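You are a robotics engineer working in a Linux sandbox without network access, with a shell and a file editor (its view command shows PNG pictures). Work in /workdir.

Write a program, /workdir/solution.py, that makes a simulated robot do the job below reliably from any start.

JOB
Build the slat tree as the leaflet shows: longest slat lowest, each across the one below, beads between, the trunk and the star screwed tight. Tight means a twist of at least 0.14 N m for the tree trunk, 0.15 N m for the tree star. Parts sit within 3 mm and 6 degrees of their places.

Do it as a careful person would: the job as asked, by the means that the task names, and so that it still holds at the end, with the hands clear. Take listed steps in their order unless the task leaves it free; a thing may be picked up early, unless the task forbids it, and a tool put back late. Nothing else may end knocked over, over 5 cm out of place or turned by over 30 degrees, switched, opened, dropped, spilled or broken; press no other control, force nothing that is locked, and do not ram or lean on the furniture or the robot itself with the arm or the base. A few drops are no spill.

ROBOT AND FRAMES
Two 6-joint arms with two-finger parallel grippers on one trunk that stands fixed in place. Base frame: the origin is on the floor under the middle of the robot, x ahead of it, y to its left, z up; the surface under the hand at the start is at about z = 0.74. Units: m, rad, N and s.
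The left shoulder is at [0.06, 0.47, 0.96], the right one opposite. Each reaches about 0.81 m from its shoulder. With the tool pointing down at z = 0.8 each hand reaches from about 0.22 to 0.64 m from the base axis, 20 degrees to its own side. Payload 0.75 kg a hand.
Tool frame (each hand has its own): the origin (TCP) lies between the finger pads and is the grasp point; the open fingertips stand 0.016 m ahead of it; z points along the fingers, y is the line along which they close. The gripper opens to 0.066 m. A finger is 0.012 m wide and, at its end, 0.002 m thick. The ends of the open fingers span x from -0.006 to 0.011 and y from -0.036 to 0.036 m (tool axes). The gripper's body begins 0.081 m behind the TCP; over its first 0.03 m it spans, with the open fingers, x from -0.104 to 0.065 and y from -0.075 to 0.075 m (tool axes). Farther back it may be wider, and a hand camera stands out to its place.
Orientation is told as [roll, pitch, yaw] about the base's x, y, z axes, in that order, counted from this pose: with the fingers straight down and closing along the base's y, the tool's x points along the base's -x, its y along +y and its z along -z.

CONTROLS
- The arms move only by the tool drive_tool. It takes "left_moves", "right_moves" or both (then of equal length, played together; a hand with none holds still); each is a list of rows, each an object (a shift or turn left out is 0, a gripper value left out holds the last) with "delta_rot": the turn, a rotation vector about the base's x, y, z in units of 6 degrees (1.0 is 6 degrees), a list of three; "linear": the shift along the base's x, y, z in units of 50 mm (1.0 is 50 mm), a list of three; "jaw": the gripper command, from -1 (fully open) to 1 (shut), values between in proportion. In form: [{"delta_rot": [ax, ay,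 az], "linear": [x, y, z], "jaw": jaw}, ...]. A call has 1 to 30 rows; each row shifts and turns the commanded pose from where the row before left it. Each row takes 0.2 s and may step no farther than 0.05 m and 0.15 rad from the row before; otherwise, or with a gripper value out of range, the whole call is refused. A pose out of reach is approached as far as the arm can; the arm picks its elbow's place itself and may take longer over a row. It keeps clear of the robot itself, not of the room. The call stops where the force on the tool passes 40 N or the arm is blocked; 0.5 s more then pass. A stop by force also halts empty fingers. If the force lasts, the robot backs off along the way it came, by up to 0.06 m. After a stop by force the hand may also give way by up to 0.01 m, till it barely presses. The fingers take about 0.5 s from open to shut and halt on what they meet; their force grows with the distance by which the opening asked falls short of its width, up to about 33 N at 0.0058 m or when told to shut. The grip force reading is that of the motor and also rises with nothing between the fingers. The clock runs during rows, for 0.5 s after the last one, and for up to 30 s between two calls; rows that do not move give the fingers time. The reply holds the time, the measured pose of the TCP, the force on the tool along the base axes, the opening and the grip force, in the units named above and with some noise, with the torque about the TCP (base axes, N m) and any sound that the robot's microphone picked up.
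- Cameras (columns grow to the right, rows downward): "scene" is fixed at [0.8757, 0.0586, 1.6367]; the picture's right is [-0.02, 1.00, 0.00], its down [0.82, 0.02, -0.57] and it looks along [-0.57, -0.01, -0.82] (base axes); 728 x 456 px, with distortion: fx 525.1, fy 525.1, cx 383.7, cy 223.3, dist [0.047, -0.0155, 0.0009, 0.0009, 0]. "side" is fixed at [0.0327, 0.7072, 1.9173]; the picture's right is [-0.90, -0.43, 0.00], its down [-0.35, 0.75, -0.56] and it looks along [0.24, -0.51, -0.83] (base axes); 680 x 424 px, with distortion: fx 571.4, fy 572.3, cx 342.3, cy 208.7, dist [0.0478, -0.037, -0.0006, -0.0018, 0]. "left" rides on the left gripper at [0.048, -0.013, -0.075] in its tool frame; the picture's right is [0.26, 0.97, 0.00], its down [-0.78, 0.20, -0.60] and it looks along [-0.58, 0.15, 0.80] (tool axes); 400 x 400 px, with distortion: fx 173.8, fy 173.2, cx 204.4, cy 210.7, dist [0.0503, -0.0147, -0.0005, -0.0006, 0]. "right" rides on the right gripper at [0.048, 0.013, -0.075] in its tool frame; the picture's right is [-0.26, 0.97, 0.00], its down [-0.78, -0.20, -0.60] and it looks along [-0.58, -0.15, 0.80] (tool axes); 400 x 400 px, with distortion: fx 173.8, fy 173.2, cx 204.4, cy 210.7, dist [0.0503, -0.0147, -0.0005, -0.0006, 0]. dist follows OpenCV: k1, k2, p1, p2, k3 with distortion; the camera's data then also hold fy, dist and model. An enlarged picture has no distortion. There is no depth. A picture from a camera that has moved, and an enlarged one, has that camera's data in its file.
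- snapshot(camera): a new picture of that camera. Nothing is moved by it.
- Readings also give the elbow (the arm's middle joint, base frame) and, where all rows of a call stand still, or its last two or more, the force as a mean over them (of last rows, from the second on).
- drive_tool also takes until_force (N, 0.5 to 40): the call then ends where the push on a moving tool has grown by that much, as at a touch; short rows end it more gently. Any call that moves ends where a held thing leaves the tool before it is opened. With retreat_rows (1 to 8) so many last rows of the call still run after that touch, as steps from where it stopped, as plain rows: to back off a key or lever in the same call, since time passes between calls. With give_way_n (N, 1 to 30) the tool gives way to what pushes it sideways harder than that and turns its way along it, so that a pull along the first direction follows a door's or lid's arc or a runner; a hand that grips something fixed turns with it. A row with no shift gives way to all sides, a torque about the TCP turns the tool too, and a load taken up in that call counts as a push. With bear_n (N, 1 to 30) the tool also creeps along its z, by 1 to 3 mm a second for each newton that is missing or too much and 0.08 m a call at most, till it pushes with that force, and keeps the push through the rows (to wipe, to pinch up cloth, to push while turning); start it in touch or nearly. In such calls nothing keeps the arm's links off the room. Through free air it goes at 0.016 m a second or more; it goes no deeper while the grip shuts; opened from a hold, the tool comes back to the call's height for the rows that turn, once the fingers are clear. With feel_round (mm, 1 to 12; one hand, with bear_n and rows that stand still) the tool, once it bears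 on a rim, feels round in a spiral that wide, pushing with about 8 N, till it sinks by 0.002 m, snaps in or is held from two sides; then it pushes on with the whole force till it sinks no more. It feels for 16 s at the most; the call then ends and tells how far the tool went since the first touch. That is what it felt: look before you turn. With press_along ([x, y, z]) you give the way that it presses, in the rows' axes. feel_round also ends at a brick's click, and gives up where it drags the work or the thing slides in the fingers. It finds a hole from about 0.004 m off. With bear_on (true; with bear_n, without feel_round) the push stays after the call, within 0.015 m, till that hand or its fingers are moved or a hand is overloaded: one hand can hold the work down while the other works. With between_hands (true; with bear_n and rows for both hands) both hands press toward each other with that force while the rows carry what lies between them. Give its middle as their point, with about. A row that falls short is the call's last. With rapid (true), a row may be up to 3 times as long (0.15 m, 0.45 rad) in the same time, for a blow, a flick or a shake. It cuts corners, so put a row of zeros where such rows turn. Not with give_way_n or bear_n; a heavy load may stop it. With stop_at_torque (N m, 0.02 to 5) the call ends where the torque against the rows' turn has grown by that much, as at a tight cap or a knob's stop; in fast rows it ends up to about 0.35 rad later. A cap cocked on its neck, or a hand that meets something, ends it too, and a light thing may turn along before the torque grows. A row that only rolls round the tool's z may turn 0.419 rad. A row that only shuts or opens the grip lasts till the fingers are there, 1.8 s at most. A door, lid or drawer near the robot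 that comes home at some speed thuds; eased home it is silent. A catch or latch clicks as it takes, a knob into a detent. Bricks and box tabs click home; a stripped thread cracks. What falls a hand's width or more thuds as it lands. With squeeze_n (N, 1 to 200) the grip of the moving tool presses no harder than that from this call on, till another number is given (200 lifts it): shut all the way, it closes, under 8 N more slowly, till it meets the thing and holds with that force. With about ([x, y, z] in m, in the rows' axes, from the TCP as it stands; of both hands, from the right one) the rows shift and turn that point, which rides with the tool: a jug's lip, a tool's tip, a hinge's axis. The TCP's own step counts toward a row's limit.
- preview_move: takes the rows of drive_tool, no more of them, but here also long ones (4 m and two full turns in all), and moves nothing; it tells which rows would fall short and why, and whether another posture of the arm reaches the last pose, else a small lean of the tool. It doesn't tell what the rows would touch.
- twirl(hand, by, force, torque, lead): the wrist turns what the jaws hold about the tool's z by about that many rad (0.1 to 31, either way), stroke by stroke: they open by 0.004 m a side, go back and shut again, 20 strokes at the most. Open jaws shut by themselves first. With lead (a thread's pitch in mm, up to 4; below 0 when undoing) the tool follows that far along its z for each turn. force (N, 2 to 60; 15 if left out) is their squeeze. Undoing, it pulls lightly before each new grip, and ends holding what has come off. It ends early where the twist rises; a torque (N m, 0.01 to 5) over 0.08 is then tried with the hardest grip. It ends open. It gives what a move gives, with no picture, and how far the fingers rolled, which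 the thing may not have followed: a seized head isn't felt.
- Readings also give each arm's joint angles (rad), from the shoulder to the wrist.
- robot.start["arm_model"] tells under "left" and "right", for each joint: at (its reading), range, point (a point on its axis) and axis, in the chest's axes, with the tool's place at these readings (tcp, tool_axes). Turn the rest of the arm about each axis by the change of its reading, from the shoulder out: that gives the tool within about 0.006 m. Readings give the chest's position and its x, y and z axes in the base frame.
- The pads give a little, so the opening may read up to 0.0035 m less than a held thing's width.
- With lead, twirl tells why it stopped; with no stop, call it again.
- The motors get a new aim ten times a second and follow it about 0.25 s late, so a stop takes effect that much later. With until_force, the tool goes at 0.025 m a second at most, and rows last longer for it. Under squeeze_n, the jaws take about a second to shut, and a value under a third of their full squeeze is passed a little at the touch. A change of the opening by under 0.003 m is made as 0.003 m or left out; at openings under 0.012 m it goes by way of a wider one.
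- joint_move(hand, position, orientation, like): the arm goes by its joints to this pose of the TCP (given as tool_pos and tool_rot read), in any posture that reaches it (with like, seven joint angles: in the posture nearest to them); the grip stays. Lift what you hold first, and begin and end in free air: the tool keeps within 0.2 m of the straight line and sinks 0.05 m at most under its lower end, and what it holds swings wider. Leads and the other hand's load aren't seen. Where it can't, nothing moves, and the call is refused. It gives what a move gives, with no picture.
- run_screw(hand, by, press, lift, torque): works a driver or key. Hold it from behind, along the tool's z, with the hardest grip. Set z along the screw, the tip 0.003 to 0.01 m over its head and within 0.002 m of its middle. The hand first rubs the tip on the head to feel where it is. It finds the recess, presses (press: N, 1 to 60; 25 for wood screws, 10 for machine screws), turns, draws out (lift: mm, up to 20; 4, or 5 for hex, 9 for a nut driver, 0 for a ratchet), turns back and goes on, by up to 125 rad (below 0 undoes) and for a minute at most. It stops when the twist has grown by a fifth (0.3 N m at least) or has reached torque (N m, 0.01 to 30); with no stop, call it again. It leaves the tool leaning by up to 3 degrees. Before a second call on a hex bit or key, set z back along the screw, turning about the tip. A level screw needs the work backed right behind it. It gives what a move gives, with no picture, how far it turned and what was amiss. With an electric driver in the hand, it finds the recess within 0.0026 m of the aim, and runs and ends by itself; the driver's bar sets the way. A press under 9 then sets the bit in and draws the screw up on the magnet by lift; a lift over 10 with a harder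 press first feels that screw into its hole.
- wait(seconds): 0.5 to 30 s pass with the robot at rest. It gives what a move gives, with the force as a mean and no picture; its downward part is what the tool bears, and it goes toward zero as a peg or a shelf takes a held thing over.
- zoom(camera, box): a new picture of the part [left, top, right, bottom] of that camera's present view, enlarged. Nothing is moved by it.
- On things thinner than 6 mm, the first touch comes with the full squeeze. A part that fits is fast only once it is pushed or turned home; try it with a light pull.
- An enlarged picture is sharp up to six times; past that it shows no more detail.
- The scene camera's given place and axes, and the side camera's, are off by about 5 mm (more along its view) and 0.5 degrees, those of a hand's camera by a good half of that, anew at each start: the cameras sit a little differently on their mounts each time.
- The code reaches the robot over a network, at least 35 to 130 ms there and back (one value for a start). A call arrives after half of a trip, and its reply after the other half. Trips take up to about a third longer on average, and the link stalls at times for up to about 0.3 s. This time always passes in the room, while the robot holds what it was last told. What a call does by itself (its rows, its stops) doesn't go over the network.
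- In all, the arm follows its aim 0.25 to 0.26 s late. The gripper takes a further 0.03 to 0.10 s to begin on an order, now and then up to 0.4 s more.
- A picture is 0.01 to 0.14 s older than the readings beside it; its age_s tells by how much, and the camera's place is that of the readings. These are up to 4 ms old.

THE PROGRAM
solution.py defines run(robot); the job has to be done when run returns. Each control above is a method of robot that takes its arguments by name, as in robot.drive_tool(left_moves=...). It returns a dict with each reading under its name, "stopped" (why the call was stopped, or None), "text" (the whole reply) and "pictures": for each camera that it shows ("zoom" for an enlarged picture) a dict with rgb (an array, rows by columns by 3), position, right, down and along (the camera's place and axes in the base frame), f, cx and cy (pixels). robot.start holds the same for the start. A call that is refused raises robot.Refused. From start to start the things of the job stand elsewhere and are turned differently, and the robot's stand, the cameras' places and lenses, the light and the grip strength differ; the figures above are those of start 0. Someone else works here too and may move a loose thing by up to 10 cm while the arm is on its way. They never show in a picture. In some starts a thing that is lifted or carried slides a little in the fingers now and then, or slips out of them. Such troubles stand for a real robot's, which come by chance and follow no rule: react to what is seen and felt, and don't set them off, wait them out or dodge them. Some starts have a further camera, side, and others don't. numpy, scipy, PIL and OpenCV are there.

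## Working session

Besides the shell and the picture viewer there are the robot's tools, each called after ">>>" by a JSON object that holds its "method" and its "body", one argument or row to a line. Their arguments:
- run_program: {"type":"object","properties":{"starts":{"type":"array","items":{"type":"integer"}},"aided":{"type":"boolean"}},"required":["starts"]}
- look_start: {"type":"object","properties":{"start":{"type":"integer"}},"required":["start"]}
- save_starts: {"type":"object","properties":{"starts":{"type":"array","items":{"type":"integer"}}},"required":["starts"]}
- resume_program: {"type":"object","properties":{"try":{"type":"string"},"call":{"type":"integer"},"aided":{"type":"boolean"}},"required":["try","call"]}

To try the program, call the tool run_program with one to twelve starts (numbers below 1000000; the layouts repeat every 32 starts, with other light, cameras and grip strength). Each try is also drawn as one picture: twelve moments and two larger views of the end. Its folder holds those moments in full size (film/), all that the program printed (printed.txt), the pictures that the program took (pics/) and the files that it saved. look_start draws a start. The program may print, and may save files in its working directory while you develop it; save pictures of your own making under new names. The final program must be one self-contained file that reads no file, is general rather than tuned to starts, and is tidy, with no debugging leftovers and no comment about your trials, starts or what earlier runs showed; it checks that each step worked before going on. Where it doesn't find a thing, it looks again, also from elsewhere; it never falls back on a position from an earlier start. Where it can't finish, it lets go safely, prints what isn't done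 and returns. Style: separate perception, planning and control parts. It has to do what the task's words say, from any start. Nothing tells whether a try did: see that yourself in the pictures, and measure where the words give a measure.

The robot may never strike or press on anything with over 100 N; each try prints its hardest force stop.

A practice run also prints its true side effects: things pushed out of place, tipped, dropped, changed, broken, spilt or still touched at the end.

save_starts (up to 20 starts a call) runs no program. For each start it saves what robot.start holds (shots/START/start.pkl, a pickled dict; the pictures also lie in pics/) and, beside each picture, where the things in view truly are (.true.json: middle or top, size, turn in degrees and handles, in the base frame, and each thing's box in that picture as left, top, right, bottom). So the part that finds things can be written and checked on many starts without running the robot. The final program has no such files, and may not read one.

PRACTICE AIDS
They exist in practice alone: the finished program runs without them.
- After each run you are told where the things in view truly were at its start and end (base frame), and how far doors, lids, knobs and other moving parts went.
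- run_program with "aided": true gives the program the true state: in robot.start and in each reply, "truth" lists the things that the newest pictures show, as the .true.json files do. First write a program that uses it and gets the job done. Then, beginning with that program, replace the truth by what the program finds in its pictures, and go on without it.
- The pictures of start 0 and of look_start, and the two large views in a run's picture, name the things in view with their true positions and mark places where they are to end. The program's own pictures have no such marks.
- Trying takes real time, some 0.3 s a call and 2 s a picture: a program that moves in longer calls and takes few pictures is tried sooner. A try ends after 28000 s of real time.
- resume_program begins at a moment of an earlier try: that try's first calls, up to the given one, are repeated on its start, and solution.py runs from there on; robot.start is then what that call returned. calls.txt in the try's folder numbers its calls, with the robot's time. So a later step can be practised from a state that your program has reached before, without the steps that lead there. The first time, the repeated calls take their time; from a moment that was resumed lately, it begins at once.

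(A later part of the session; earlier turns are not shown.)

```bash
        super().__init__(columns, local, parent)
        self.kind, self.shape, self.length = kind, shape, length
        self.solids = [piece for piece in shape if isinstance(piece, Solid)]


def sample(image, pixels):
    """Bilinear samples of an image at an array of (column, row)."""
    flat = np.ascontiguousarray(pixels, np.float32).reshape(-1, 2)
    rows = -(-max(len(flat), 1) // 1000)
    padded = np.zeros((rows * 1000, 2), np.float32)
    padded[:len(flat)] = flat
    values = cv2.remap(image, padded.reshape(rows, 1000, 2), None, cv2.INTER_LINEAR, borderMode=cv2.BORDER_REPLICATE)
    return values.reshape((-1,) + image.shape[2:])[:len(flat)].reshape(pixels.shape[:-1] + image.shape[2:])


def given_pose(picture):
    left, _, right = np.linalg.svd(np.array([picture['right'], picture['down'], picture['along']], float).T)
    return frame(picture['position'], left @ right)


def white_of(rgb):
    """A camera's colour cast, from the bright and nearly grey pixels."""
    pixels = rgb[::2, ::2].reshape(-1, 3).astype(float)
    grey = pixels[(pixels.max(1) > 110) & (pixels.max(1) < 250) & (pixels.min(1) > 0.75 * pixels.max(1))]
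    if len(grey) < 300:
        return np.array([1.05, 1.0, 0.92])
    white = np.median(grey, axis=0)
    return white / white[1]


class Lens:
    def __init__(self, picture):
        self.focal = np.array([picture['f'], picture.get('fy') or picture['f']], float)
        self.centre = np.array([picture['cx'], picture['cy']], float)
        self.distortion = picture.get('dist')
        self.size = np.array(picture['rgb'].shape[1::-1])

    def pixels(self, points):
        """Pixels of points that are given in the camera's axes."""
        depth = np.maximum(points[..., 2], 1e-3)
        x, y = points[..., 0] / depth, points[..., 1] / depth
        if self.distortion is not None:
            k1, k2, p1, p2, k3 = self.distortion
            r2 = np.minimum(x * x + y * y, 3.0)
            gain = 1 + k1 * r2 + k2 * r2 ** 2 + k3 * r2 ** 3
            x, y = x * gain + 2 * p1 * x * y + p2 * (r2 + 2 * x * x), y * gain + p1 * (r2 + 2 * y * y) + 2 * p2 * x * y
        return np.clip(np.stack([x, y], -1) * self.focal + self.centre, -2e4, 2e4)

    def rays(self, pixels):
        pixels = np.asarray(pixels, float)
        rays = np.concatenate([(pixels - self.centre) / self.focal, np.ones(pixels.shape[:-1] + (1,))], -1)
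        for _ in range(5):
            rays[..., :2] += (pixels - self.pixels(rays)) / self.focal
        return rays

    def shows(self, pixels, border=0):
        return ((pixels >= border) & (pixels <= self.size - 1 - border)).all(-1)


class Camera(Node):
    def __init__(self, name, columns, local, parent, picture):
        super().__init__(columns, local, parent)
        self.name, self.given, self.lens, self.white = name, local, Lens(picture), white_of(picture['rgb'])


class View:
    """A picture, with maps that are about 1 where it has a paint's colour and 0 where it is grey."""

    TINTS = {'green': (-0.5, 1, -0.5), 'red': (1, -0.5, -0.5), 'yellow': (-0.8, 1.8, -1), 'wood': (1, 0, -1)}

    def __init__(self, camera, picture):
        self.camera, self.lens = camera, Lens(picture)
        self.rgb = (picture['rgb'] / camera.white).astype(np.float32)
        clipped = np.clip((picture['rgb'].min(-1, keepdims=True) - 225) / 25.0, 0, 1).astype(np.float32)
        self.rgb += clipped * (self.rgb[..., 1:2] - self.rgb)
        self.smooth = cv2.GaussianBlur(self.rgb, (0, 0), 0.7)
        red, green, blue = np.moveaxis(np.log(self.smooth + 6), -1, 0)
        a, b = red - green, green - blue
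        yellow = np.minimum((b - 1.1 * a) / 0.55, (a + 0.08) / 0.2)
        self.maps = {'green': np.minimum(-a / 0.28, (b + 0.08) / 0.3), 'red': (a - np.abs(b)) / 0.6, 'yellow': yellow,
                     'wood': np.minimum(np.minimum(a / 0.22, b / 0.27), np.minimum(1.3 - 1.5 * yellow, 2 - 5 * (a - b))),
                     'stone': np.minimum(1.3 - 6 * np.hypot(a, b), (green - 3.3) / 0.8)}
        self.maps['brown'] = np.minimum(np.minimum(a / 0.4, b / 0.3), 2 - 3.5 * (a - b))
        self.maps = {paint: np.clip(values, 0, 1) for paint, values in self.maps.items()}

    def pixels(self, points):
        return self.lens.pixels(carry(inverse(self.camera.pose()), points))

    def slopes(self, points):
        """Pixels per metre, as an array of points by 2 by 3."""
        steps = self.pixels(points[:, None] + 1e-5 * np.vstack([np.eye(3), np.zeros(3)]))
        return ((steps[:, :3] - steps[:, 3:]) / 1e-5).transpose(0, 2, 1)

    def on_level(self, pixels, z):
        """Where the rays through pixels meet a height; far away for those that never do."""
        pose = self.camera.pose()
        rays = self.lens.rays(pixels) @ pose[:3, :3].T
        return pose[:3, 3] + rays * ((z - pose[2, 3]) / np.minimum(rays[..., 2], -1e-3))[..., None]

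    def paint(self, name, pixels):
        return sample(self.maps[name], pixels)

    def find_edges(self, paint, pixels, normals, reach):
        """For outline points: how far along its normal the picture has each edge, and whether it has one."""
        steps = np.arange(-np.ceil(reach.max()) - 3, np.ceil(reach.max()) + 3.1, 0.5)
        lines = pixels[:, None] + normals[:, None] * steps[None, :, None]
        rows, inner = np.arange(len(pixels)), np.arange(6, len(steps) - 7)
        nearness = np.where(np.abs(steps[inner]) <= reach[:, None], np.exp(-(steps[inner] / reach[:, None]) ** 2), 0)
        if paint in self.TINTS:
            painted = self.paint(paint, lines) > 0.5
            score = nearness * (painted[:, inner] & ~painted[:, inner + 1] & ~painted[:, inner + 4])
            best = inner[score.argmax(1)]
            tint = sample(self.rgb, lines[rows[:, None], best[:, None] + np.arange(-6, 7)]) @ np.array(self.TINTS[paint])
            peak = tint[:, :7].argmax(1)
            inside, outside = tint[rows, peak], tint[:, 10:].mean(1)
            cover = np.clip((tint - outside[:, None]) / np.maximum(inside - outside, 1)[:, None], 0, 1)
            cover[np.arange(13) < peak[:, None]] = 1
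            offset = steps[best - 6] + 0.5 * (cover.sum(1) - 0.5)
            found = (score.max(1) > 0) & (inside - outside > 4)
        else:
            colours = sample(self.smooth, lines)
            change = colours[:, 2:] - colours[:, :-2]
            level = colours[:, 1:-1].mean(-1) + 25
            strength = (change.mean(-1) if paint in ('hole', 'black') else np.linalg.norm(change, axis=-1) / 1.7) / level
            here, before, after = strength[:, inner - 1], strength[:, inner - 2], strength[:, inner]
            good = (here >= before) & (here > after) & (here > (0.012 if paint == 'stone' else 0.03))
            if paint in self.maps:
                good &= self.paint(paint, lines[:, inner - 4]) > 0.5
            score = nearness * good * np.sqrt(np.maximum(here, 0))
            k = score.argmax(1)
            here, before, after = here[rows, k], before[rows, k], after[rows, k]
            offset = steps[inner[k]] + 0.25 * (after - before) / np.maximum(2 * here - before - after, 1e-9)
            found = score.max(1) > 0
        return offset, found & self.lens.shows(pixels + normals * offset[:, None], 3)


def outline(view, thing, piece, count=90):
    """Points on a piece's outline (in the thing's axes) and their outward normals in the picture."""
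    nothing = np.zeros((0, 3)), np.zeros((0, 2))
    to_camera = inverse(view.camera.pose()) @ thing.pose()
    points, seen = piece.points, carry(to_camera, piece.points)
    if seen[:, 2].max() < 0.02:
        return nothing
    if isinstance(piece, Rim):
        eye = inverse(to_camera)[:3, 3] - piece.middle
        if piece.facing * eye[2] < 0.4 * norm(eye) or piece.radius * view.lens.focal[0] < 5 * norm(eye):
            return nothing
    if seen[:, 2].min() < 0.015:
        front = seen[:, 2] >= 0.015
        a, b = np.meshgrid(np.flatnonzero(front), np.flatnonzero(~front))
        share = ((seen[a, 2] - 0.015) / (seen[a, 2] - seen[b, 2]))[..., None]
        points = np.vstack([points[front], (points[a] * (1 - share) + points[b] * share).reshape(-1, 3)])
        seen = carry(to_camera, points)
    flat = seen[:, :2] / seen[:, 2:] * view.lens.focal + view.lens.centre
    if (flat.max(0) < 0).any() or (flat.min(0) > view.lens.size).any():
        return nothing
    a = cv2.convexHull(flat.astype(np.float32), returnPoints=False)[:, 0]
    b = np.roll(a, -1)
    sides = flat[b] - flat[a]
    lengths = np.linalg.norm(sides, axis=1) + 1e-9
    ends = np.r_[0, np.cumsum(lengths)]
    along = np.arange(1.0, ends[-1], max(2.0, ends[-1] / 3000))
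    k = np.searchsorted(ends, along) - 1
    share = (along - ends[k]) / lengths[k]
    share = (share * seen[a[k], 2] / (share * seen[a[k], 2] + (1 - share) * seen[b[k], 2]))[:, None]
    samples = points[a[k]] * (1 - share) + points[b[k]] * share
    normals = np.c_[sides[k, 1], -sides[k, 0]] / lengths[k, None]
    normals *= np.sign(((flat[a[k]] - flat[a].mean(0)) * normals).sum(1))[:, None]
    keep = np.flatnonzero(view.lens.shows(view.lens.pixels(carry(to_camera, samples)), 4))
    keep = keep[::max(1, len(keep) // count)]
    return samples[keep], normals[keep]


def ray_spans(eye, points, pose, solid, margin):
    """Where the rays from the eye (0) through the points (1) enter and leave a slightly grown solid."""
    back = inverse(pose)
    start = carry(back, eye)
    rates = (carry(back, points) - start) @ solid.planes[:, :3].T
    room = margin - (solid.planes[:, :3] @ start + solid.planes[:, 3])
    crossing = room / np.where(np.abs(rates) < 1e-12, 1e-12, rates)
    return np.where(rates < 0, crossing, -np.inf).max(1), np.where(rates >= 0, crossing, np.inf).min(1)


def ray_gaps(eye, points, middles):
    """For each ray and each of some places: how near it passes, and where along it."""
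    rays, towards = points - eye, middles - eye
    along = np.maximum(rays @ towards.T / (rays ** 2).sum(1)[:, None], 0)
    squares = (towards ** 2).sum(1) - along ** 2 * (rays ** 2).sum(1)[:, None]
    return np.sqrt(np.maximum(squares, 0)), along

E
cat > src/32_filter.py <<'E'

# ======================================================================================
# Perception, 2: the filter
# ======================================================================================


def spread(flat=0.0, yaw=0.0, rise=0.0, tilt=0.0):
    """Standard deviations of a twist; flat and rise in mm, yaw and tilt in degrees."""
    return np.array([flat * MM, flat * MM, rise * MM, tilt * DEG, tilt * DEG, yaw * DEG])


class Trace:
    """The visible part of one piece's outline in one view, and where the picture has it."""

    def __init__(self, thing, piece, points, normals):
        self.thing, self.piece, self.points, self.normals = thing, piece, points, normals
        self.targets = self.found = self.reach = None

    def linearise(self, view, camera_twists):
        """Pixels of the points, and how they move along their normals with the filter's errors."""
        points = carry(self.thing.pose(), self.points)
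        slopes = np.einsum('ni,nij->nj', self.normals, view.slopes(points))
        twists = self.thing.twists(camera_twists.shape[1]) - camera_twists
        return view.pixels(points), np.c_[slopes, np.cross(points, slopes)], twists

    def misses(self, view):
        return ((view.pixels(carry(self.thing.pose(), self.points)) - self.targets) * self.normals).sum(1)


class Sighting:
    """How much of a thing's outline a view should show, and which share of that it does."""

    def __init__(self, points=0, matched=0):
        self.points, self.share = points, matched / max(points, 1)
        self.seen = points >= 8 and self.share >= 0.6
        self.missing = points >= 8 and not self.seen


class Filter:
    """An iterated Kalman filter over the poses of all frames, measured by outline edges."""

    def __init__(self):
        self.nodes, self.things, self.hands = [], [], []
        self.covariance = np.zeros((0, 0))
        self.random = np.random.default_rng(0)

    def allot(self, deviations):
        size = len(self.covariance)
        self.covariance = np.pad(self.covariance, (0, len(deviations)))
        columns = np.arange(size, size + len(deviations))
        self.covariance[columns, columns] = np.square(deviations)
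        return columns

    def enter(self, node):
        self.nodes.append(node)
        if isinstance(node, Thing):
            self.things.append(node)
        return node

    def forget(self, thing):
        self.nodes.remove(thing)
        self.things.remove(thing)
        first, count = thing.columns[0], len(thing.columns)
        self.covariance = np.delete(np.delete(self.covariance, thing.columns, 0), thing.columns, 1)
        for node in self.nodes:
            if node.columns[0] > first:
                node.columns = node.columns - count

    def loosen(self, node, deviations):
        self.covariance[node.columns, node.columns] += np.square(deviations)

    def reset(self, node, local, parent, deviations):
        """Puts a frame somewhere anew, with no memory of what was known about it."""
        node.local, node.parent = local, parent
        self.covariance[node.columns] = 0
        self.covariance[:, node.columns] = 0
        self.loosen(node, deviations)

    def attach(self, thing, parent, deviations):
        """Lets a thing ride with another frame from now on, keeping what is known of its pose."""
        size, pose = len(self.covariance), thing.pose()
        twists = thing.twists(size) - (0 if parent is None else parent.twists(size))
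        change = np.eye(size)
        change[thing.columns] = adjoint(inverse(pose)) @ twists
        self.covariance = change @ self.covariance @ change.T
        thing.local, thing.parent = (pose if parent is None else inverse(parent.pose()) @ pose), parent
        self.loosen(thing, deviations)

    def doubt(self, node, other, point):
        """Covariance of the shift of one frame against another at a point."""
        size = len(self.covariance)
        twists = node.twists(size) - (0 if other is None else other.twists(size))
        moves = twists[:3] + np.cross(twists[3:].T, point).T
        return moves @ self.covariance @ moves.T

    def apply(self, values, error):
        for node, value in zip(self.nodes, values):
            node.assign(value, error[node.columns])

    def traces(self, view, things):
        """The outlines of things in a view, without what is hidden or lies before its own colour."""
        traces = [Trace(thing, piece, *outline(view, thing, piece))
                  for thing in things for piece in thing.shape if piece.paint]
        traces = [trace for trace in traces if len(trace.points)]
        if not traces:
            return []
        owner = np.concatenate([np.full(len(trace.points), k) for k, trace in enumerate(traces)])
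        points = np.concatenate([carry(trace.thing.pose(), trace.points) for trace in traces])
        paints = np.array([trace.piece.paint for trace in traces])[owner]
        eye, keep = view.camera.place(), np.ones(len(points), bool)
        for thing in self.things + [finger for hand in self.hands for finger in hand.fingers]:
            pose = thing.pose()
            own = np.array([trace.thing is thing for trace in traces])[owner]
            for solid in thing.solids:
                margin = (1.5 if thing.kind == 'finger' else 0.7) * MM
                near = ray_gaps(eye, points, carry(pose, solid.middle[None]))[0][:, 0] < solid.radius + 2 * margin
                itself = np.array([trace.piece is solid or isinstance(trace.piece, Rim) for trace in traces])[owner]
                rows = np.flatnonzero(near & keep & ~(own & itself))
                if len(rows):
                    enters, leaves = ray_spans(eye, points[rows], pose, solid, margin)
                    behind = (paints[rows] == solid.paint) & (solid.paint != 'stone')
                    keep[rows[(enters < leaves) & (leaves > 0) & ((enters < 1) | behind)]] = False
        for hand in self.hands:
            if view.camera.parent is not hand.tool:
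                balls = hand.body_balls(hand.arm.read)
                gaps, along = ray_gaps(eye, points, balls[:, :3])
                keep &= ~((gaps < balls[:, 3]) & (along < 1)).any(1)
        for k, trace in enumerate(traces):
            trace.points, trace.normals = trace.points[keep[owner == k]], trace.normals[keep[owner == k]]
        return [trace for trace in traces if len(trace.points) >= 3]

    def search(self, view, things):
        """The error, among many likely ones, that lays the outlines best on the picture's colours."""
        size = len(self.covariance)
        traces = [trace for trace in self.traces(view, things) if trace.piece.paint in View.TINTS]
        if not traces:
            return np.zeros(size)
        camera_twists, probes = view.camera.twists(size), []
        for trace in traces:
            every = max(1, len(trace.points) // 14)
            points = carry(trace.thing.pose(), trace.points[::every])
            slopes = view.slopes(points)
            moves = np.concatenate([slopes, np.cross(points[:, None], slopes)], -1)
            pixels = view.pixels(points)
            probes.append((trace, pixels, trace.normals[::every], moves, trace.thing.twists(size) - camera_twists))
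        values, vectors = np.linalg.eigh(self.covariance)
        root = vectors * np.sqrt(np.maximum(values, 0))
        modes = np.concatenate([(moves @ (twists @ root)).reshape(-1, size) for *_, moves, twists in probes])
        _, sizes, directions = np.linalg.svd(modes, full_matrices=False)
        sizes = sizes / np.sqrt(len(modes) / 2)
        count = min(int((sizes > 1.0).sum()), 8)
        if count == 0 or sizes[0] < 2:
            return np.zeros(size)
        basis, best, width = root @ directions[:count].T, np.zeros(count), 1.3
        for _ in range(4):
            blur = float(np.clip(0.2 * width * sizes[0], 1.0, 12.0))
            maps = {paint: cv2.GaussianBlur(view.maps[paint], (0, 0), blur) for paint in {t.piece.paint for t in traces}}
            tries = best + width * self.random.standard_normal((900, count))
            tries[0] = best
            score = -0.1 * (tries ** 2).sum(1)
            for trace, pixels, normals, moves, twists in probes:
                moved = pixels + np.einsum('nij,sj->sni', moves @ (twists @ basis), tries)
                image = maps[trace.piece.paint]
                contrast = sample(image, moved - blur * normals) - sample(image, moved + 1.5 * blur * normals)
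                score += contrast.sum(1)
            best, width = tries[score.argmax()], 0.45 * width
        return basis @ best

    def fit(self, view, things, start):
        """Moves the estimate to the picture's edges. Gives the new covariance and the sightings."""
        size, values = len(self.covariance), [node.value() for node in self.nodes]
        error, covariance = start, self.covariance
        for step in range(6):
            self.apply(values, error)
            traces, camera_twists = self.traces(view, things), view.camera.twists(size)
            for trace in traces:
                pixels, rows, twists = trace.linearise(view, camera_twists)
                deviation = np.sqrt(np.maximum(((rows @ (twists @ covariance @ twists.T)) * rows).sum(1), 0))
                trace.reach = np.clip(2.5 * deviation + max(2.0, 5 - step), 0, 10 + view.lens.focal[0] / 40)
                offset, trace.found = view.find_edges(trace.piece.paint, pixels, trace.normals, trace.reach)
                trace.targets = pixels + trace.normals * offset[:, None]
            for _ in range(2):
                information, pull = self.normal_equations(view, traces, max(0.0, 1 - step / 4))
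                covariance = np.linalg.solve(np.eye(size) + self.covariance @ information, self.covariance)
                error = covariance @ (information @ error - pull)
                self.apply(values, error)
        counts = {thing: np.zeros(2) for thing in things}
        for trace in traces:
            if trace.piece.paint != 'hole':
                close = np.abs(trace.misses(view)) < 1.2 + 1.2 * self.pixel_noise(view, trace)
                counts[trace.thing] += len(close), (close & trace.found).sum()
        return (covariance + covariance.T) / 2, {thing: Sighting(*count) for thing, count in counts.items()}

    @staticmethod
    def pixel_noise(view, trace):
        """An edge's error in pixels: the picture's own, and the model's tenth of a millimetre."""
        distance = norm(carry(trace.thing.pose(), trace.points.mean(0)) - view.camera.place())
        faint = 1.0 if trace.piece.paint in ('green', 'red', 'yellow', 'black') else 2.0
        return faint * np.hypot(0.35, 0.1 * MM * view.lens.focal[0] / distance)

    def normal_equations(self, view, traces, caution):
        size = len(self.covariance)
        information, pull, camera_twists = np.zeros((size, size)), np.zeros(size), view.camera.twists(size)
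        for trace in traces:
            if trace.found.sum() < 3:
                continue
            pixels, rows, twists = trace.linearise(view, camera_twists)
            misses = ((pixels - trace.targets) * trace.normals).sum(1)
            noise = self.pixel_noise(view, trace)
            scale = 1.5 * noise + caution * 0.5 * trace.reach
            weights = trace.found / (1 + (misses / scale) ** 2) ** 2 / (noise + caution * 0.25 * trace.reach) ** 2
            weights *= min(0.5, 20 / len(weights))
            # An outline may also look evenly too thick or too thin; that is estimated and dropped.
            total, leverage = weights.sum() + 1 / noise ** 2, weights @ rows
            information += twists.T @ (rows.T @ (rows * weights[:, None]) - np.outer(leverage, leverage) / total) @ twists
            pull += twists.T @ (rows.T @ (weights * misses) - leverage * (weights @ misses) / total)
        return information, pull

    def update(self, view, things):
        """Takes in a view. Things that it doesn't show where they should be have no say."""
        values, still = [node.value() for node in self.nodes], np.zeros(len(self.covariance))
        sightings, things = {}, list(things)
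        while things:
            covariance, found = self.fit(view, things, self.search(view, things))
            sightings.update(found)
            doubtful = [thing for thing in things if found[thing].points and found[thing].share < 0.6]
            if not doubtful:
                self.covariance = covariance
                break
            self.apply(values, still)
            worst = min(found[thing].share for thing in doubtful)
            things = [thing for thing in things if thing not in doubtful or found[thing].share > max(0.4, worst)]
        return sightings

E
cat > src/34_hand.py <<'E'

class HandModel:
    """What is known of one hand: the arm's errors, the tool, its camera and its fingers."""

    PLAY = spread(0.5, 0.15, 0.5, 0.15)     # what the arm's model leaves unexplained

    def __init__(self, world, name, start):
        chest = frame(start['chest position'], np.array(start['chest axes'], float).T)
        model = start['arm_model'][name]
        self.world, self.name, self.gap = world, name, FULL_GAP
        self.chain = Chain(model, chest)
        self.arm = world.enter(ArmNode(world.allot(ArmNode.SPREAD), self.chain))
        self.tool = world.enter(Node(world.allot(self.PLAY), np.eye(4), self.arm))
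        self.fingers = [Thing('finger', finger_shape(side), None, np.eye(4), self.tool) for side in (-1, 1)]
        self.reading = None
        self.take_reply(start)
        picture = start['pictures'][name]
        mount = inverse(self.reading) @ given_pose(picture)
        self.camera = world.enter(Camera(name, world.allot(spread(2.5, 0.4, 3.5, 0.4)), mount, self.tool, picture))

    def take_reply(self, reply):
        axes = Rotation.from_euler('xyz', reply[self.name + '_tool_rot']).as_matrix() @ POINTING_DOWN
        self.take_reading(frame(reply[self.name + '_tool_pos'], axes))
        self.gap = reply[self.name + '_finger_gap']
        for side, finger in zip((-1, 1), self.fingers):
            finger.local = frame((0, side * self.gap / 2, 0))

    def take_reading(self, reading):
        """The farther the tool has gone, the less is left of what was learnt about its play."""
        if self.reading is not None:
            step = inverse(self.reading) @ reading
            way = max(0.0, norm(step[:3, 3]) + 0.15 * norm(turn_vector(step[:3, :3])) - 0.7 * MM)
            kept, columns = np.exp(-way / 0.12), self.tool.columns
            play = self.tool.local
            self.tool.local = frame(kept * play[:3, 3], turn(kept * turn_vector(play[:3, :3])))
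            self.world.covariance[columns] *= kept
            self.world.covariance[:, columns] *= kept
            self.world.loosen(self.tool, self.PLAY * np.sqrt(1 - kept ** 2))
        self.reading, self.arm.read = reading, self.chain.joints(reading)

    def body_balls(self, q):
        """Balls (x, y, z, radius) that fill the arm and the hand without its fingers."""
        elbow, wrist, _, _ = self.chain.links(q)
        share = np.linspace(0, 1, 7)[:, None]
        links = np.vstack([self.chain.shoulder + share * (elbow - self.chain.shoulder), elbow + share * (wrist - elbow)])
        palm = np.c_[carry(self.arm.true_pose(q), PALM_BALLS[:, :3]), PALM_BALLS[:, 3]]
        return np.vstack([np.c_[links, np.full(len(links), 45 * MM)], palm])

E
cat >> src/20_shapes.py <<'E'

# Balls (x, y, z, radius) in tool axes: the finger rail, the wrist, the bracket and the camera.
PALM_BALLS = MM * np.array(
    [(x, y, -96, 17) for x in (-15, 15) for y in (-60, -36, -12, 12, 36, 60)]
    + [(0, 0, z, 32) for z in (-125, -150, -175, -200)]
    + [(-45, 0, -125, 20), (-80, -10, -110, 25), (-80, 10, -110, 25), (53, -13, -80, 13), (53, 13, -80, 13)], float)

E
cat > dev/lib.py <<'E'
import glob,pickle,sys,numpy as np,cv2
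from vw import load,sheet
for _f in sorted(glob.glob('/workdir/src/[1-6]*.py')): exec(compile(open(_f).read(),_f,'exec'))
np.set_printoptions(precision=2,suppress=True,linewidth=200)
def overlay(W,view,things=None,scale=1,fingers=False,gamma=0.75):
    im=(255*np.clip(view.rgb/255,0,1)**gamma).astype(np.uint8)
    if scale!=1: im=cv2.resize(im,None,fx=scale,fy=scale,interpolation=cv2.INTER_CUBIC)
    im=np.ascontiguousarray(im)
    def dot(p,c): cv2.circle(im,tuple(int(v) for v in np.round((p+.5)*scale-.5)),1 if scale>1 or view.lens.focal[0]>400 else 0,c,-1)
    for t in W.traces(view,W.things if things is None else things):
        for p in view.pixels(carry(t.thing.pose(),t.points)): dot(p,(255,0,255) if t.piece.paint!='red' else (0,255,255))
    if fingers:
        for h in W.hands:
            for f in h.fingers:
                for s in f.solids:
                    for p in view.pixels(carry(f.pose(),outline(view,f,s,300)[0])): dot(p,(255,255,0))
    return im
def from_truth(W,truth,flat=0.4,yaw=0.4):
    for t in truth:
        n=t['name'];z=TABLE_Z;L=0
        if n=='tree slat': L=t['size'][0];k,sh='slat',slat_shape(L)
        elif n=='barrel bead': k,sh='bead',bead_shape()
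        elif n=='cast stone base': k,sh='base',base_shape()
        elif n=='tree trunk': k,sh,z='trunk',trunk_shape(),TABLE_Z+TRUNK_SEAT
        elif n=='tree star': k,sh,z='star',star_shape(),TABLE_Z+STAR_SEAT
        elif n=='trunk holder': k,sh='holder',holder_shape()
        else: continue
        W.enter(Thing(k,sh,W.allot(spread(flat,yaw,0.05,0.03)),frame(t['centre'][:2]+[z],turn_z(t['yaw']*DEG)),None,L))
E
cat > dev/t1.py <<'E'
from lib import *
import time
D=load(6);st=D['start'];W=Filter()
H={n:HandModel(W,n,st) for n in('left','right')};W.hands=list(H.values())
C={n:H[n].camera for n in H}
for n in('scene','side'): C[n]=W.enter(Camera(n,W.allot(spread(5,.5,8,.5)),given_pose(st['pictures'][n]),None,st['pictures'][n]))
from_truth(W,st['truth']+[dict(name='trunk holder',centre=[0.607,-0.081,0.748],yaw=-94)])
ims=[]
def see(cam,pic,tag):
    t=time.time()
    if cam in H: H[cam].take_reading(given_pose(pic)@inverse(C[cam].given))
    v=View(C[cam],pic);before=C[cam].pose();S=W.update(v,W.things)
    d=inverse(before)@C[cam].pose()
    pl=H[cam].tool.local if cam in H else np.eye(4)
    print(cam[:2],tag,'jump %.1fmm %.2fdeg'%(norm(d[:3,3])/MM,norm(turn_vector(d[:3,:3]))/DEG),'play',(pl[:3,3]/MM).round(1),(turn_vector(pl[:3,:3])/DEG),' '.join('%s%d'%(t.kind[:2],min(9,s.share*10)) for t,s in S.items() if s.points>=8),'%.1fs'%(time.time()-t))
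    if tag in('sz','nearz'): ims.append((tag,overlay(W,v)))
    if tag=='near': ims.append((tag,overlay(W,v,fingers=True)))
for n in('scene','side','left','right'): see(n,st['pictures'][n],'start')
for run in (6,5):
  for e in load(run)['log']:
    if e['kind']=='move':
        for h in H.values(): h.take_reply(e['r'])
    elif run==6 or e['tag']=='grid': see(e['cam'],e['pic'],e['tag'])
for h in H.values():
    m=inverse(h.camera.given)@h.camera.local
    print(h.name,h.arm.local[:9]/DEG,h.arm.local[9:]/MM,'mount',m[:3,3]/MM,turn_vector(m[:3,:3])/DEG)
    print('  sd',np.sqrt(np.diag(W.covariance))[h.arm.columns[:9]]/DEG,np.sqrt(np.diag(W.covariance))[h.camera.columns[:3]]/MM)
sheet([i for t,i in ims if t!='sz'],cols=3);sheet([i for t,i in ims if t=='sz'][1:],'b.png',cols=2)
E
cd dev; python3 t1.py | cut -c1-170
```

```text
sc start jump 2.3mm 0.24deg play [0. 0. 0.] [0. 0. 0.] ba8 sl0 be0 sl0 be0 sl0 be0 sl0 be0 sl0 be0 sl0 tr0 st0 ho0 0.2s
si start jump 2.4mm 0.45deg play [0. 0. 0.] [0. 0. 0.] ba9 sl0 be0 sl0 be0 sl0 be0 sl0 be0 sl0 be0 sl0 tr0 st0 ho0 0.2s
le start jump 7.6mm 1.81deg play [-0. -0. -0.] [-0.  0. -0.] ba8 sl0 sl0 be0 sl0 sl0 sl0 0.2s
ri start jump 10.6mm 1.50deg play [ 0.  0. -0.] [ 0.  0. -0.] ba7 be0 be0 sl0 be0 be0 sl0 tr0 st0 ho0 0.2s
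sc scene jump 0.8mm 0.04deg play [0. 0. 0.] [0. 0. 0.] ba9 sl0 sl0 sl0 sl0 sl0 sl0 tr0 st0 ho0 0.2s
sc sz jump 0.0mm 0.00deg play [0. 0. 0.] [0. 0. 0.] st0 0.1s
sc sz jump 0.0mm 0.00deg play [0. 0. 0.] [0. 0. 0.] tr0 st0 ho0 0.1s
sc sz jump 1.9mm 0.25deg play [0. 0. 0.] [0. 0. 0.] ba7 0.1s
sc sz jump 2.2mm 0.06deg play [0. 0. 0.] [0. 0. 0.] ba8 0.1s
sc sz jump 0.0mm 0.00deg play [0. 0. 0.] [0. 0. 0.] sl0 sl0 sl0 0.1s
sc sz jump 0.0mm 0.00deg play [0. 0. 0.] [0. 0. 0.] sl0 sl0 sl0 0.1s
le grid jump 4.7mm 2.60deg play [0. 0. 0.] [-0.    0.01  0.01] ba9 sl0 sl0 sl0 sl0 sl0 0.1s
le grid jump 4.6mm 1.04deg play [ 0.  -0.1  0. ] [0.01 0.   0.01] ba8 sl0 be0 sl0 be0 sl0 be0 sl0 be0 sl0 be0 sl0 ho0 0.2s
le grid jump 2.3mm 0.28deg play [-0.  -0.  -0.1] [ 0.01 -0.02  0.  ] ba8 sl0 sl0 sl0 sl0 sl0 sl0 ho0 0.1s
le grid jump 0.0mm 0.00deg play [-0. -0. -0.] [ 0. -0.  0.] sl0 sl0 sl0 0.1s
le grid jump 3.1mm 1.51deg play [-0.   0.1  0. ] [-0.02 -0.01 -0.  ] ba8 sl0 sl0 sl0 0.1s
le grid jump 0.0mm 0.00deg play [-0.  0.  0.] [-0. -0. -0.] sl0 sl0 sl0 sl0 sl0 0.1s
le grid jump 1.0mm 0.64deg play [-0.1 -0.2 -0. ] [ 0.07 -0.03  0.  ] ba9 sl0 be0 sl0 be0 sl0 be0 sl0 sl0 sl0 tr0 st0 ho0 0.2s
le grid jump 0.3mm 0.07deg play [-0.1 -0.  -0. ] [ 0.01 -0.02  0.  ] ba9 sl0 be0 be0 sl0 be0 be0 be0 sl0 tr0 ho0 0.1s
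le grid jump 0.3mm 0.04deg play [-0. -0.  0.] [ 0.01 -0.01 -0.  ] ba8 be0 be0 be0 be0 be0 st0 ho0 0.1s
le grid jump 0.1mm 0.10deg play [ 0.  -0.1 -0. ] [ 0.03  0.01 -0.  ] ba9 sl0 sl0 sl0 sl0 sl0 ho0 0.1s
le near jump 0.2mm 0.03deg play [0.  0.  0.1] [-0.02  0.02 -0.01] ba7 sl0 be0 be0 sl0 be0 sl0 be0 sl0 be0 sl0 st0 ho0 0.2s
le nearz jump 0.0mm 0.00deg play [0.  0.  0.1] [-0.02  0.02 -0.01] sl0 0.1s
le nearz jump 0.0mm 0.00deg play [0.  0.  0.1] [-0.02  0.02 -0.01] sl0 sl0 0.1s
ri grid jump 10.1mm 2.33deg play [-0. -0.  0.] [ 0.01 -0.01  0.  ] ba7 be0 be0 be0 be0 be0 st0 ho0 0.2s
ri grid jump 3.5mm 0.39deg play [0.  0.1 0. ] [-0.01  0.   -0.02] ba6 sl0 be0 be0 sl0 sl0 be0 sl0 sl0 tr0 st0 ho0 0.2s
ri grid jump 2.6mm 0.78deg play [-0.   0.1 -0. ] [-0.   -0.02 -0.04] ba8 sl0 be0 be0 sl0 be0 be0 be0 sl0 ho0 0.2s
ri grid jump 1.6mm 0.49deg play [ 0.  0. -0.] [-0.01 -0.   -0.  ] ba7 sl0 tr0 ho0 0.1s
ri grid jump 3.4mm 0.34deg play [ 0.1 -0.3  0. ] [ 0.07  0.01 -0.04] ba8 be0 be0 be0 be0 be0 0.1s
ri grid jump 0.0mm 0.00deg play [ 0. -0.  0.] [ 0.  0. -0.] ba5 sl0 be0 sl0 be0 be0 sl0 be0 be0 sl0 tr0 ho0 0.2s
ri grid jump 0.9mm 0.17deg play [ 0.  -0.2  0. ] [0.09 0.02 0.01] ba6 be0 sl0 be0 sl0 be0 be0 be0 sl0 tr0 st0 ho0 0.2s
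ri grid jump 1.2mm 0.49deg play [-0.1 -0.3 -0.1] [ 0.1  -0.06  0.  ] ba6 sl0 sl0 be0 sl0 sl0 sl0 ho0 0.1s
ri grid jump 0.0mm 0.00deg play [-0.  -0.1 -0. ] [ 0.03 -0.02  0.  ] ba5 sl0 sl0 be0 sl0 sl0 be0 sl0 sl0 tr0 st0 ho0 0.2s
ri grid jump 0.6mm 0.32deg play [ 0.1  0.3 -0.1] [-0.13  0.03  0.01] ba7 sl0 be0 be0 be0 be0 be0 sl0 0.1s
ri near jump 2.7mm 0.22deg play [ 0.5 -0.1  0.2] [ 0.03  0.02 -0.11] ba9 be0 be0 be0 be0 tr0 st0 ho0 0.2s
ri nearz jump 0.0mm 0.00deg play [ 0.5 -0.1  0.2] [ 0.03  0.02 -0.11] be0 0.1s
ri near jump 0.0mm 0.00deg play [ 0. -0.  0.] [ 0.    0.   -0.01] tr0 st0 ho0 0.1s
ri nearz jump 0.0mm 0.00deg play [ 0. -0.  0.] [ 0.    0.   -0.01] tr0 st0 ho0 0.1s
ri near jump 0.0mm 0.00deg play [ 0. -0.  0.] [ 0.  0. -0.] sl0 sl0 sl0 tr0 st0 ho0 0.2s
ri nearz jump 0.0mm 0.00deg play [ 0. -0.  0.] [ 0.  0. -0.] tr0 0.1s
le grid jump 0.1mm 0.07deg play [-0.1  0.1  0. ] [-0.03 -0.03 -0.02] ba7 sl0 sl0 sl0 sl0 sl0 0.1s
le grid jump 0.4mm 0.06deg play [-0.1 -0.  -0.1] [ 0.01 -0.02 -0.04] ba9 sl0 sl0 sl0 sl0 sl0 0.1s
le grid jump 0.0mm 0.00deg play [-0. -0. -0.] [ 0.   -0.01 -0.01] sl0 sl0 sl0 sl0 0.1s
le grid jump 0.0mm 0.00deg play [-0. -0. -0.] [ 0.   -0.   -0.01] sl0 sl0 sl0 sl0 0.1s
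le grid jump 0.0mm 0.00deg play [-0. -0. -0.] [ 0. -0. -0.] sl0 sl0 sl0 sl0 sl0 sl0 tr0 st0 ho0 0.1s
le grid jump 0.2mm 0.05deg play [-0. -0. -0.] [-0.   -0.02  0.  ] ba8 sl0 be0 sl0 be0 sl0 be0 sl0 be0 sl0 be0 sl0 st0 ho0 0.2s
le grid jump 0.0mm 0.00deg play [-0. -0. -0.] [-0. -0.  0.] sl0 sl0 sl0 sl0 sl0 0.1s
le grid jump 0.8mm 0.21deg play [-0.  -0.1 -0.1] [ 0.05 -0.01 -0.01] ba9 sl0 sl0 sl0 sl0 sl0 0.1s
le grid jump 1.1mm 0.07deg play [ 0.1 -0.3 -0.1] [0.06 0.02 0.01] ba9 sl0 sl0 be0 sl0 sl0 sl0 sl0 tr0 ho0 0.2s
le grid jump 0.0mm 0.02deg play [ 0.  -0.2 -0. ] [ 0.03 -0.01  0.  ] ba9 sl0 be0 sl0 be0 sl0 sl0 be0 sl0 sl0 tr0 ho0 0.2s
le grid jump 0.1mm 0.07deg play [ 0.1 -0.  -0. ] [ 0.01  0.04 -0.  ] ba9 sl0 sl0 sl0 sl0 sl0 0.1s
le grid jump 0.1mm 0.05deg play [-0.1 -0.  -0. ] [ 0.01 -0.03  0.  ] ba9 sl0 be0 sl0 be0 sl0 be0 sl0 be0 sl0 be0 sl0 ho0 0.2s
le grid jump 0.1mm 0.05deg play [-0.1 -0.  -0. ] [ 0.01 -0.01 -0.01] ba8 sl0 sl0 be0 sl0 sl0 be0 sl0 sl0 ho0 0.2s
le grid jump 0.2mm 0.09deg play [-0.1  0.1  0.1] [-0.05 -0.03 -0.02] ba8 sl0 sl0 sl0 sl0 sl0 0.1s
le grid jump 0.3mm 0.06deg play [-0.2 -0.  -0.1] [ 0.02 -0.03 -0.05] ba9 sl0 sl0 sl0 sl0 sl0 0.1s
ri grid jump 1.6mm 0.50deg play [-0.3 -0.5  0.3] [ 0.25 -0.1   0.04] ba8 be0 be0 be0 be0 be0 st0 ho0 0.1s
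ri grid jump 0.5mm 0.05deg play [-0.1 -0.4  0.2] [ 0.14 -0.05  0.  ] ba9 be0 be0 be0 be0 be0 st0 ho0 0.1s
ri grid jump 0.0mm 0.00deg play [-0.  -0.1  0.1] [ 0.05 -0.02  0.  ] be0 sl0 be0 be0 sl0 be0 be0 sl0 tr0 st0 ho0 0.1s
ri grid jump 0.3mm 0.12deg play [ 0.1 -0.2  0.1] [0.06 0.04 0.04] ba8 sl0 be0 be0 sl0 be0 sl0 be0 sl0 sl0 st0 ho0 0.2s
ri grid jump 0.0mm 0.00deg play [ 0. -0.  0.] [0. 0. 0.] be0 be0 be0 be0 be0 0.1s
ri grid jump 0.8mm 0.10deg play [-0.1  0.3 -0. ] [-0.06 -0.02 -0.01] ba6 be0 sl0 sl0 be0 sl0 tr0 st0 ho0 0.2s
ri grid jump 0.3mm 0.23deg play [-0.1 -0.1 -0. ] [ 0.07 -0.03  0.  ] ba8 be0 sl0 be0 sl0 be0 sl0 be0 sl0 tr0 st0 ho0 0.2s
ri grid jump 0.1mm 0.11deg play [-0.2 -0.  -0. ] [ 0.03 -0.07 -0.  ] ba7 sl0 be0 sl0 be0 sl0 be0 sl0 be0 sl0 sl0 st0 ho0 0.2s
ri grid jump 0.0mm 0.00deg play [-0.1 -0.  -0. ] [ 0.01 -0.03 -0.  ] ba5 be0 sl0 be0 sl0 be0 sl0 be0 sl0 be0 sl0 tr0 ho0 0.2s
ri grid jump 0.0mm 0.00deg play [-0. -0. -0.] [ 0.   -0.01 -0.  ] ba5 be0 sl0 be0 be0 sl0 be0 be0 sl0 tr0 st0 ho0 0.2s
left [-0.53 -0.59  0.91  1.44 -1.58 -0.92 -0.28 -0.22  0.06] [-0.32  0.42  0.03] mount [-1.14  3.1   1.18] [ 0.09 -0.15 -0.1 ]
  sd [0.15 0.33 0.33 0.12 0.2  0.44 0.37 0.42 0.35] [0.81 0.94 1.15]
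right [ 0.75 -0.99  1.82 -0.15 -1.97 -2.25 -0.13 -0.71 -0.08] [-0.49 -0.67 -0.02] mount [2.35 1.4  2.02] [-0.19 -0.17 -0.24]
  sd [0.14 0.44 0.49 0.14 0.29 0.45 0.48 0.64 0.32] [0.88 1.13 1.27]
```

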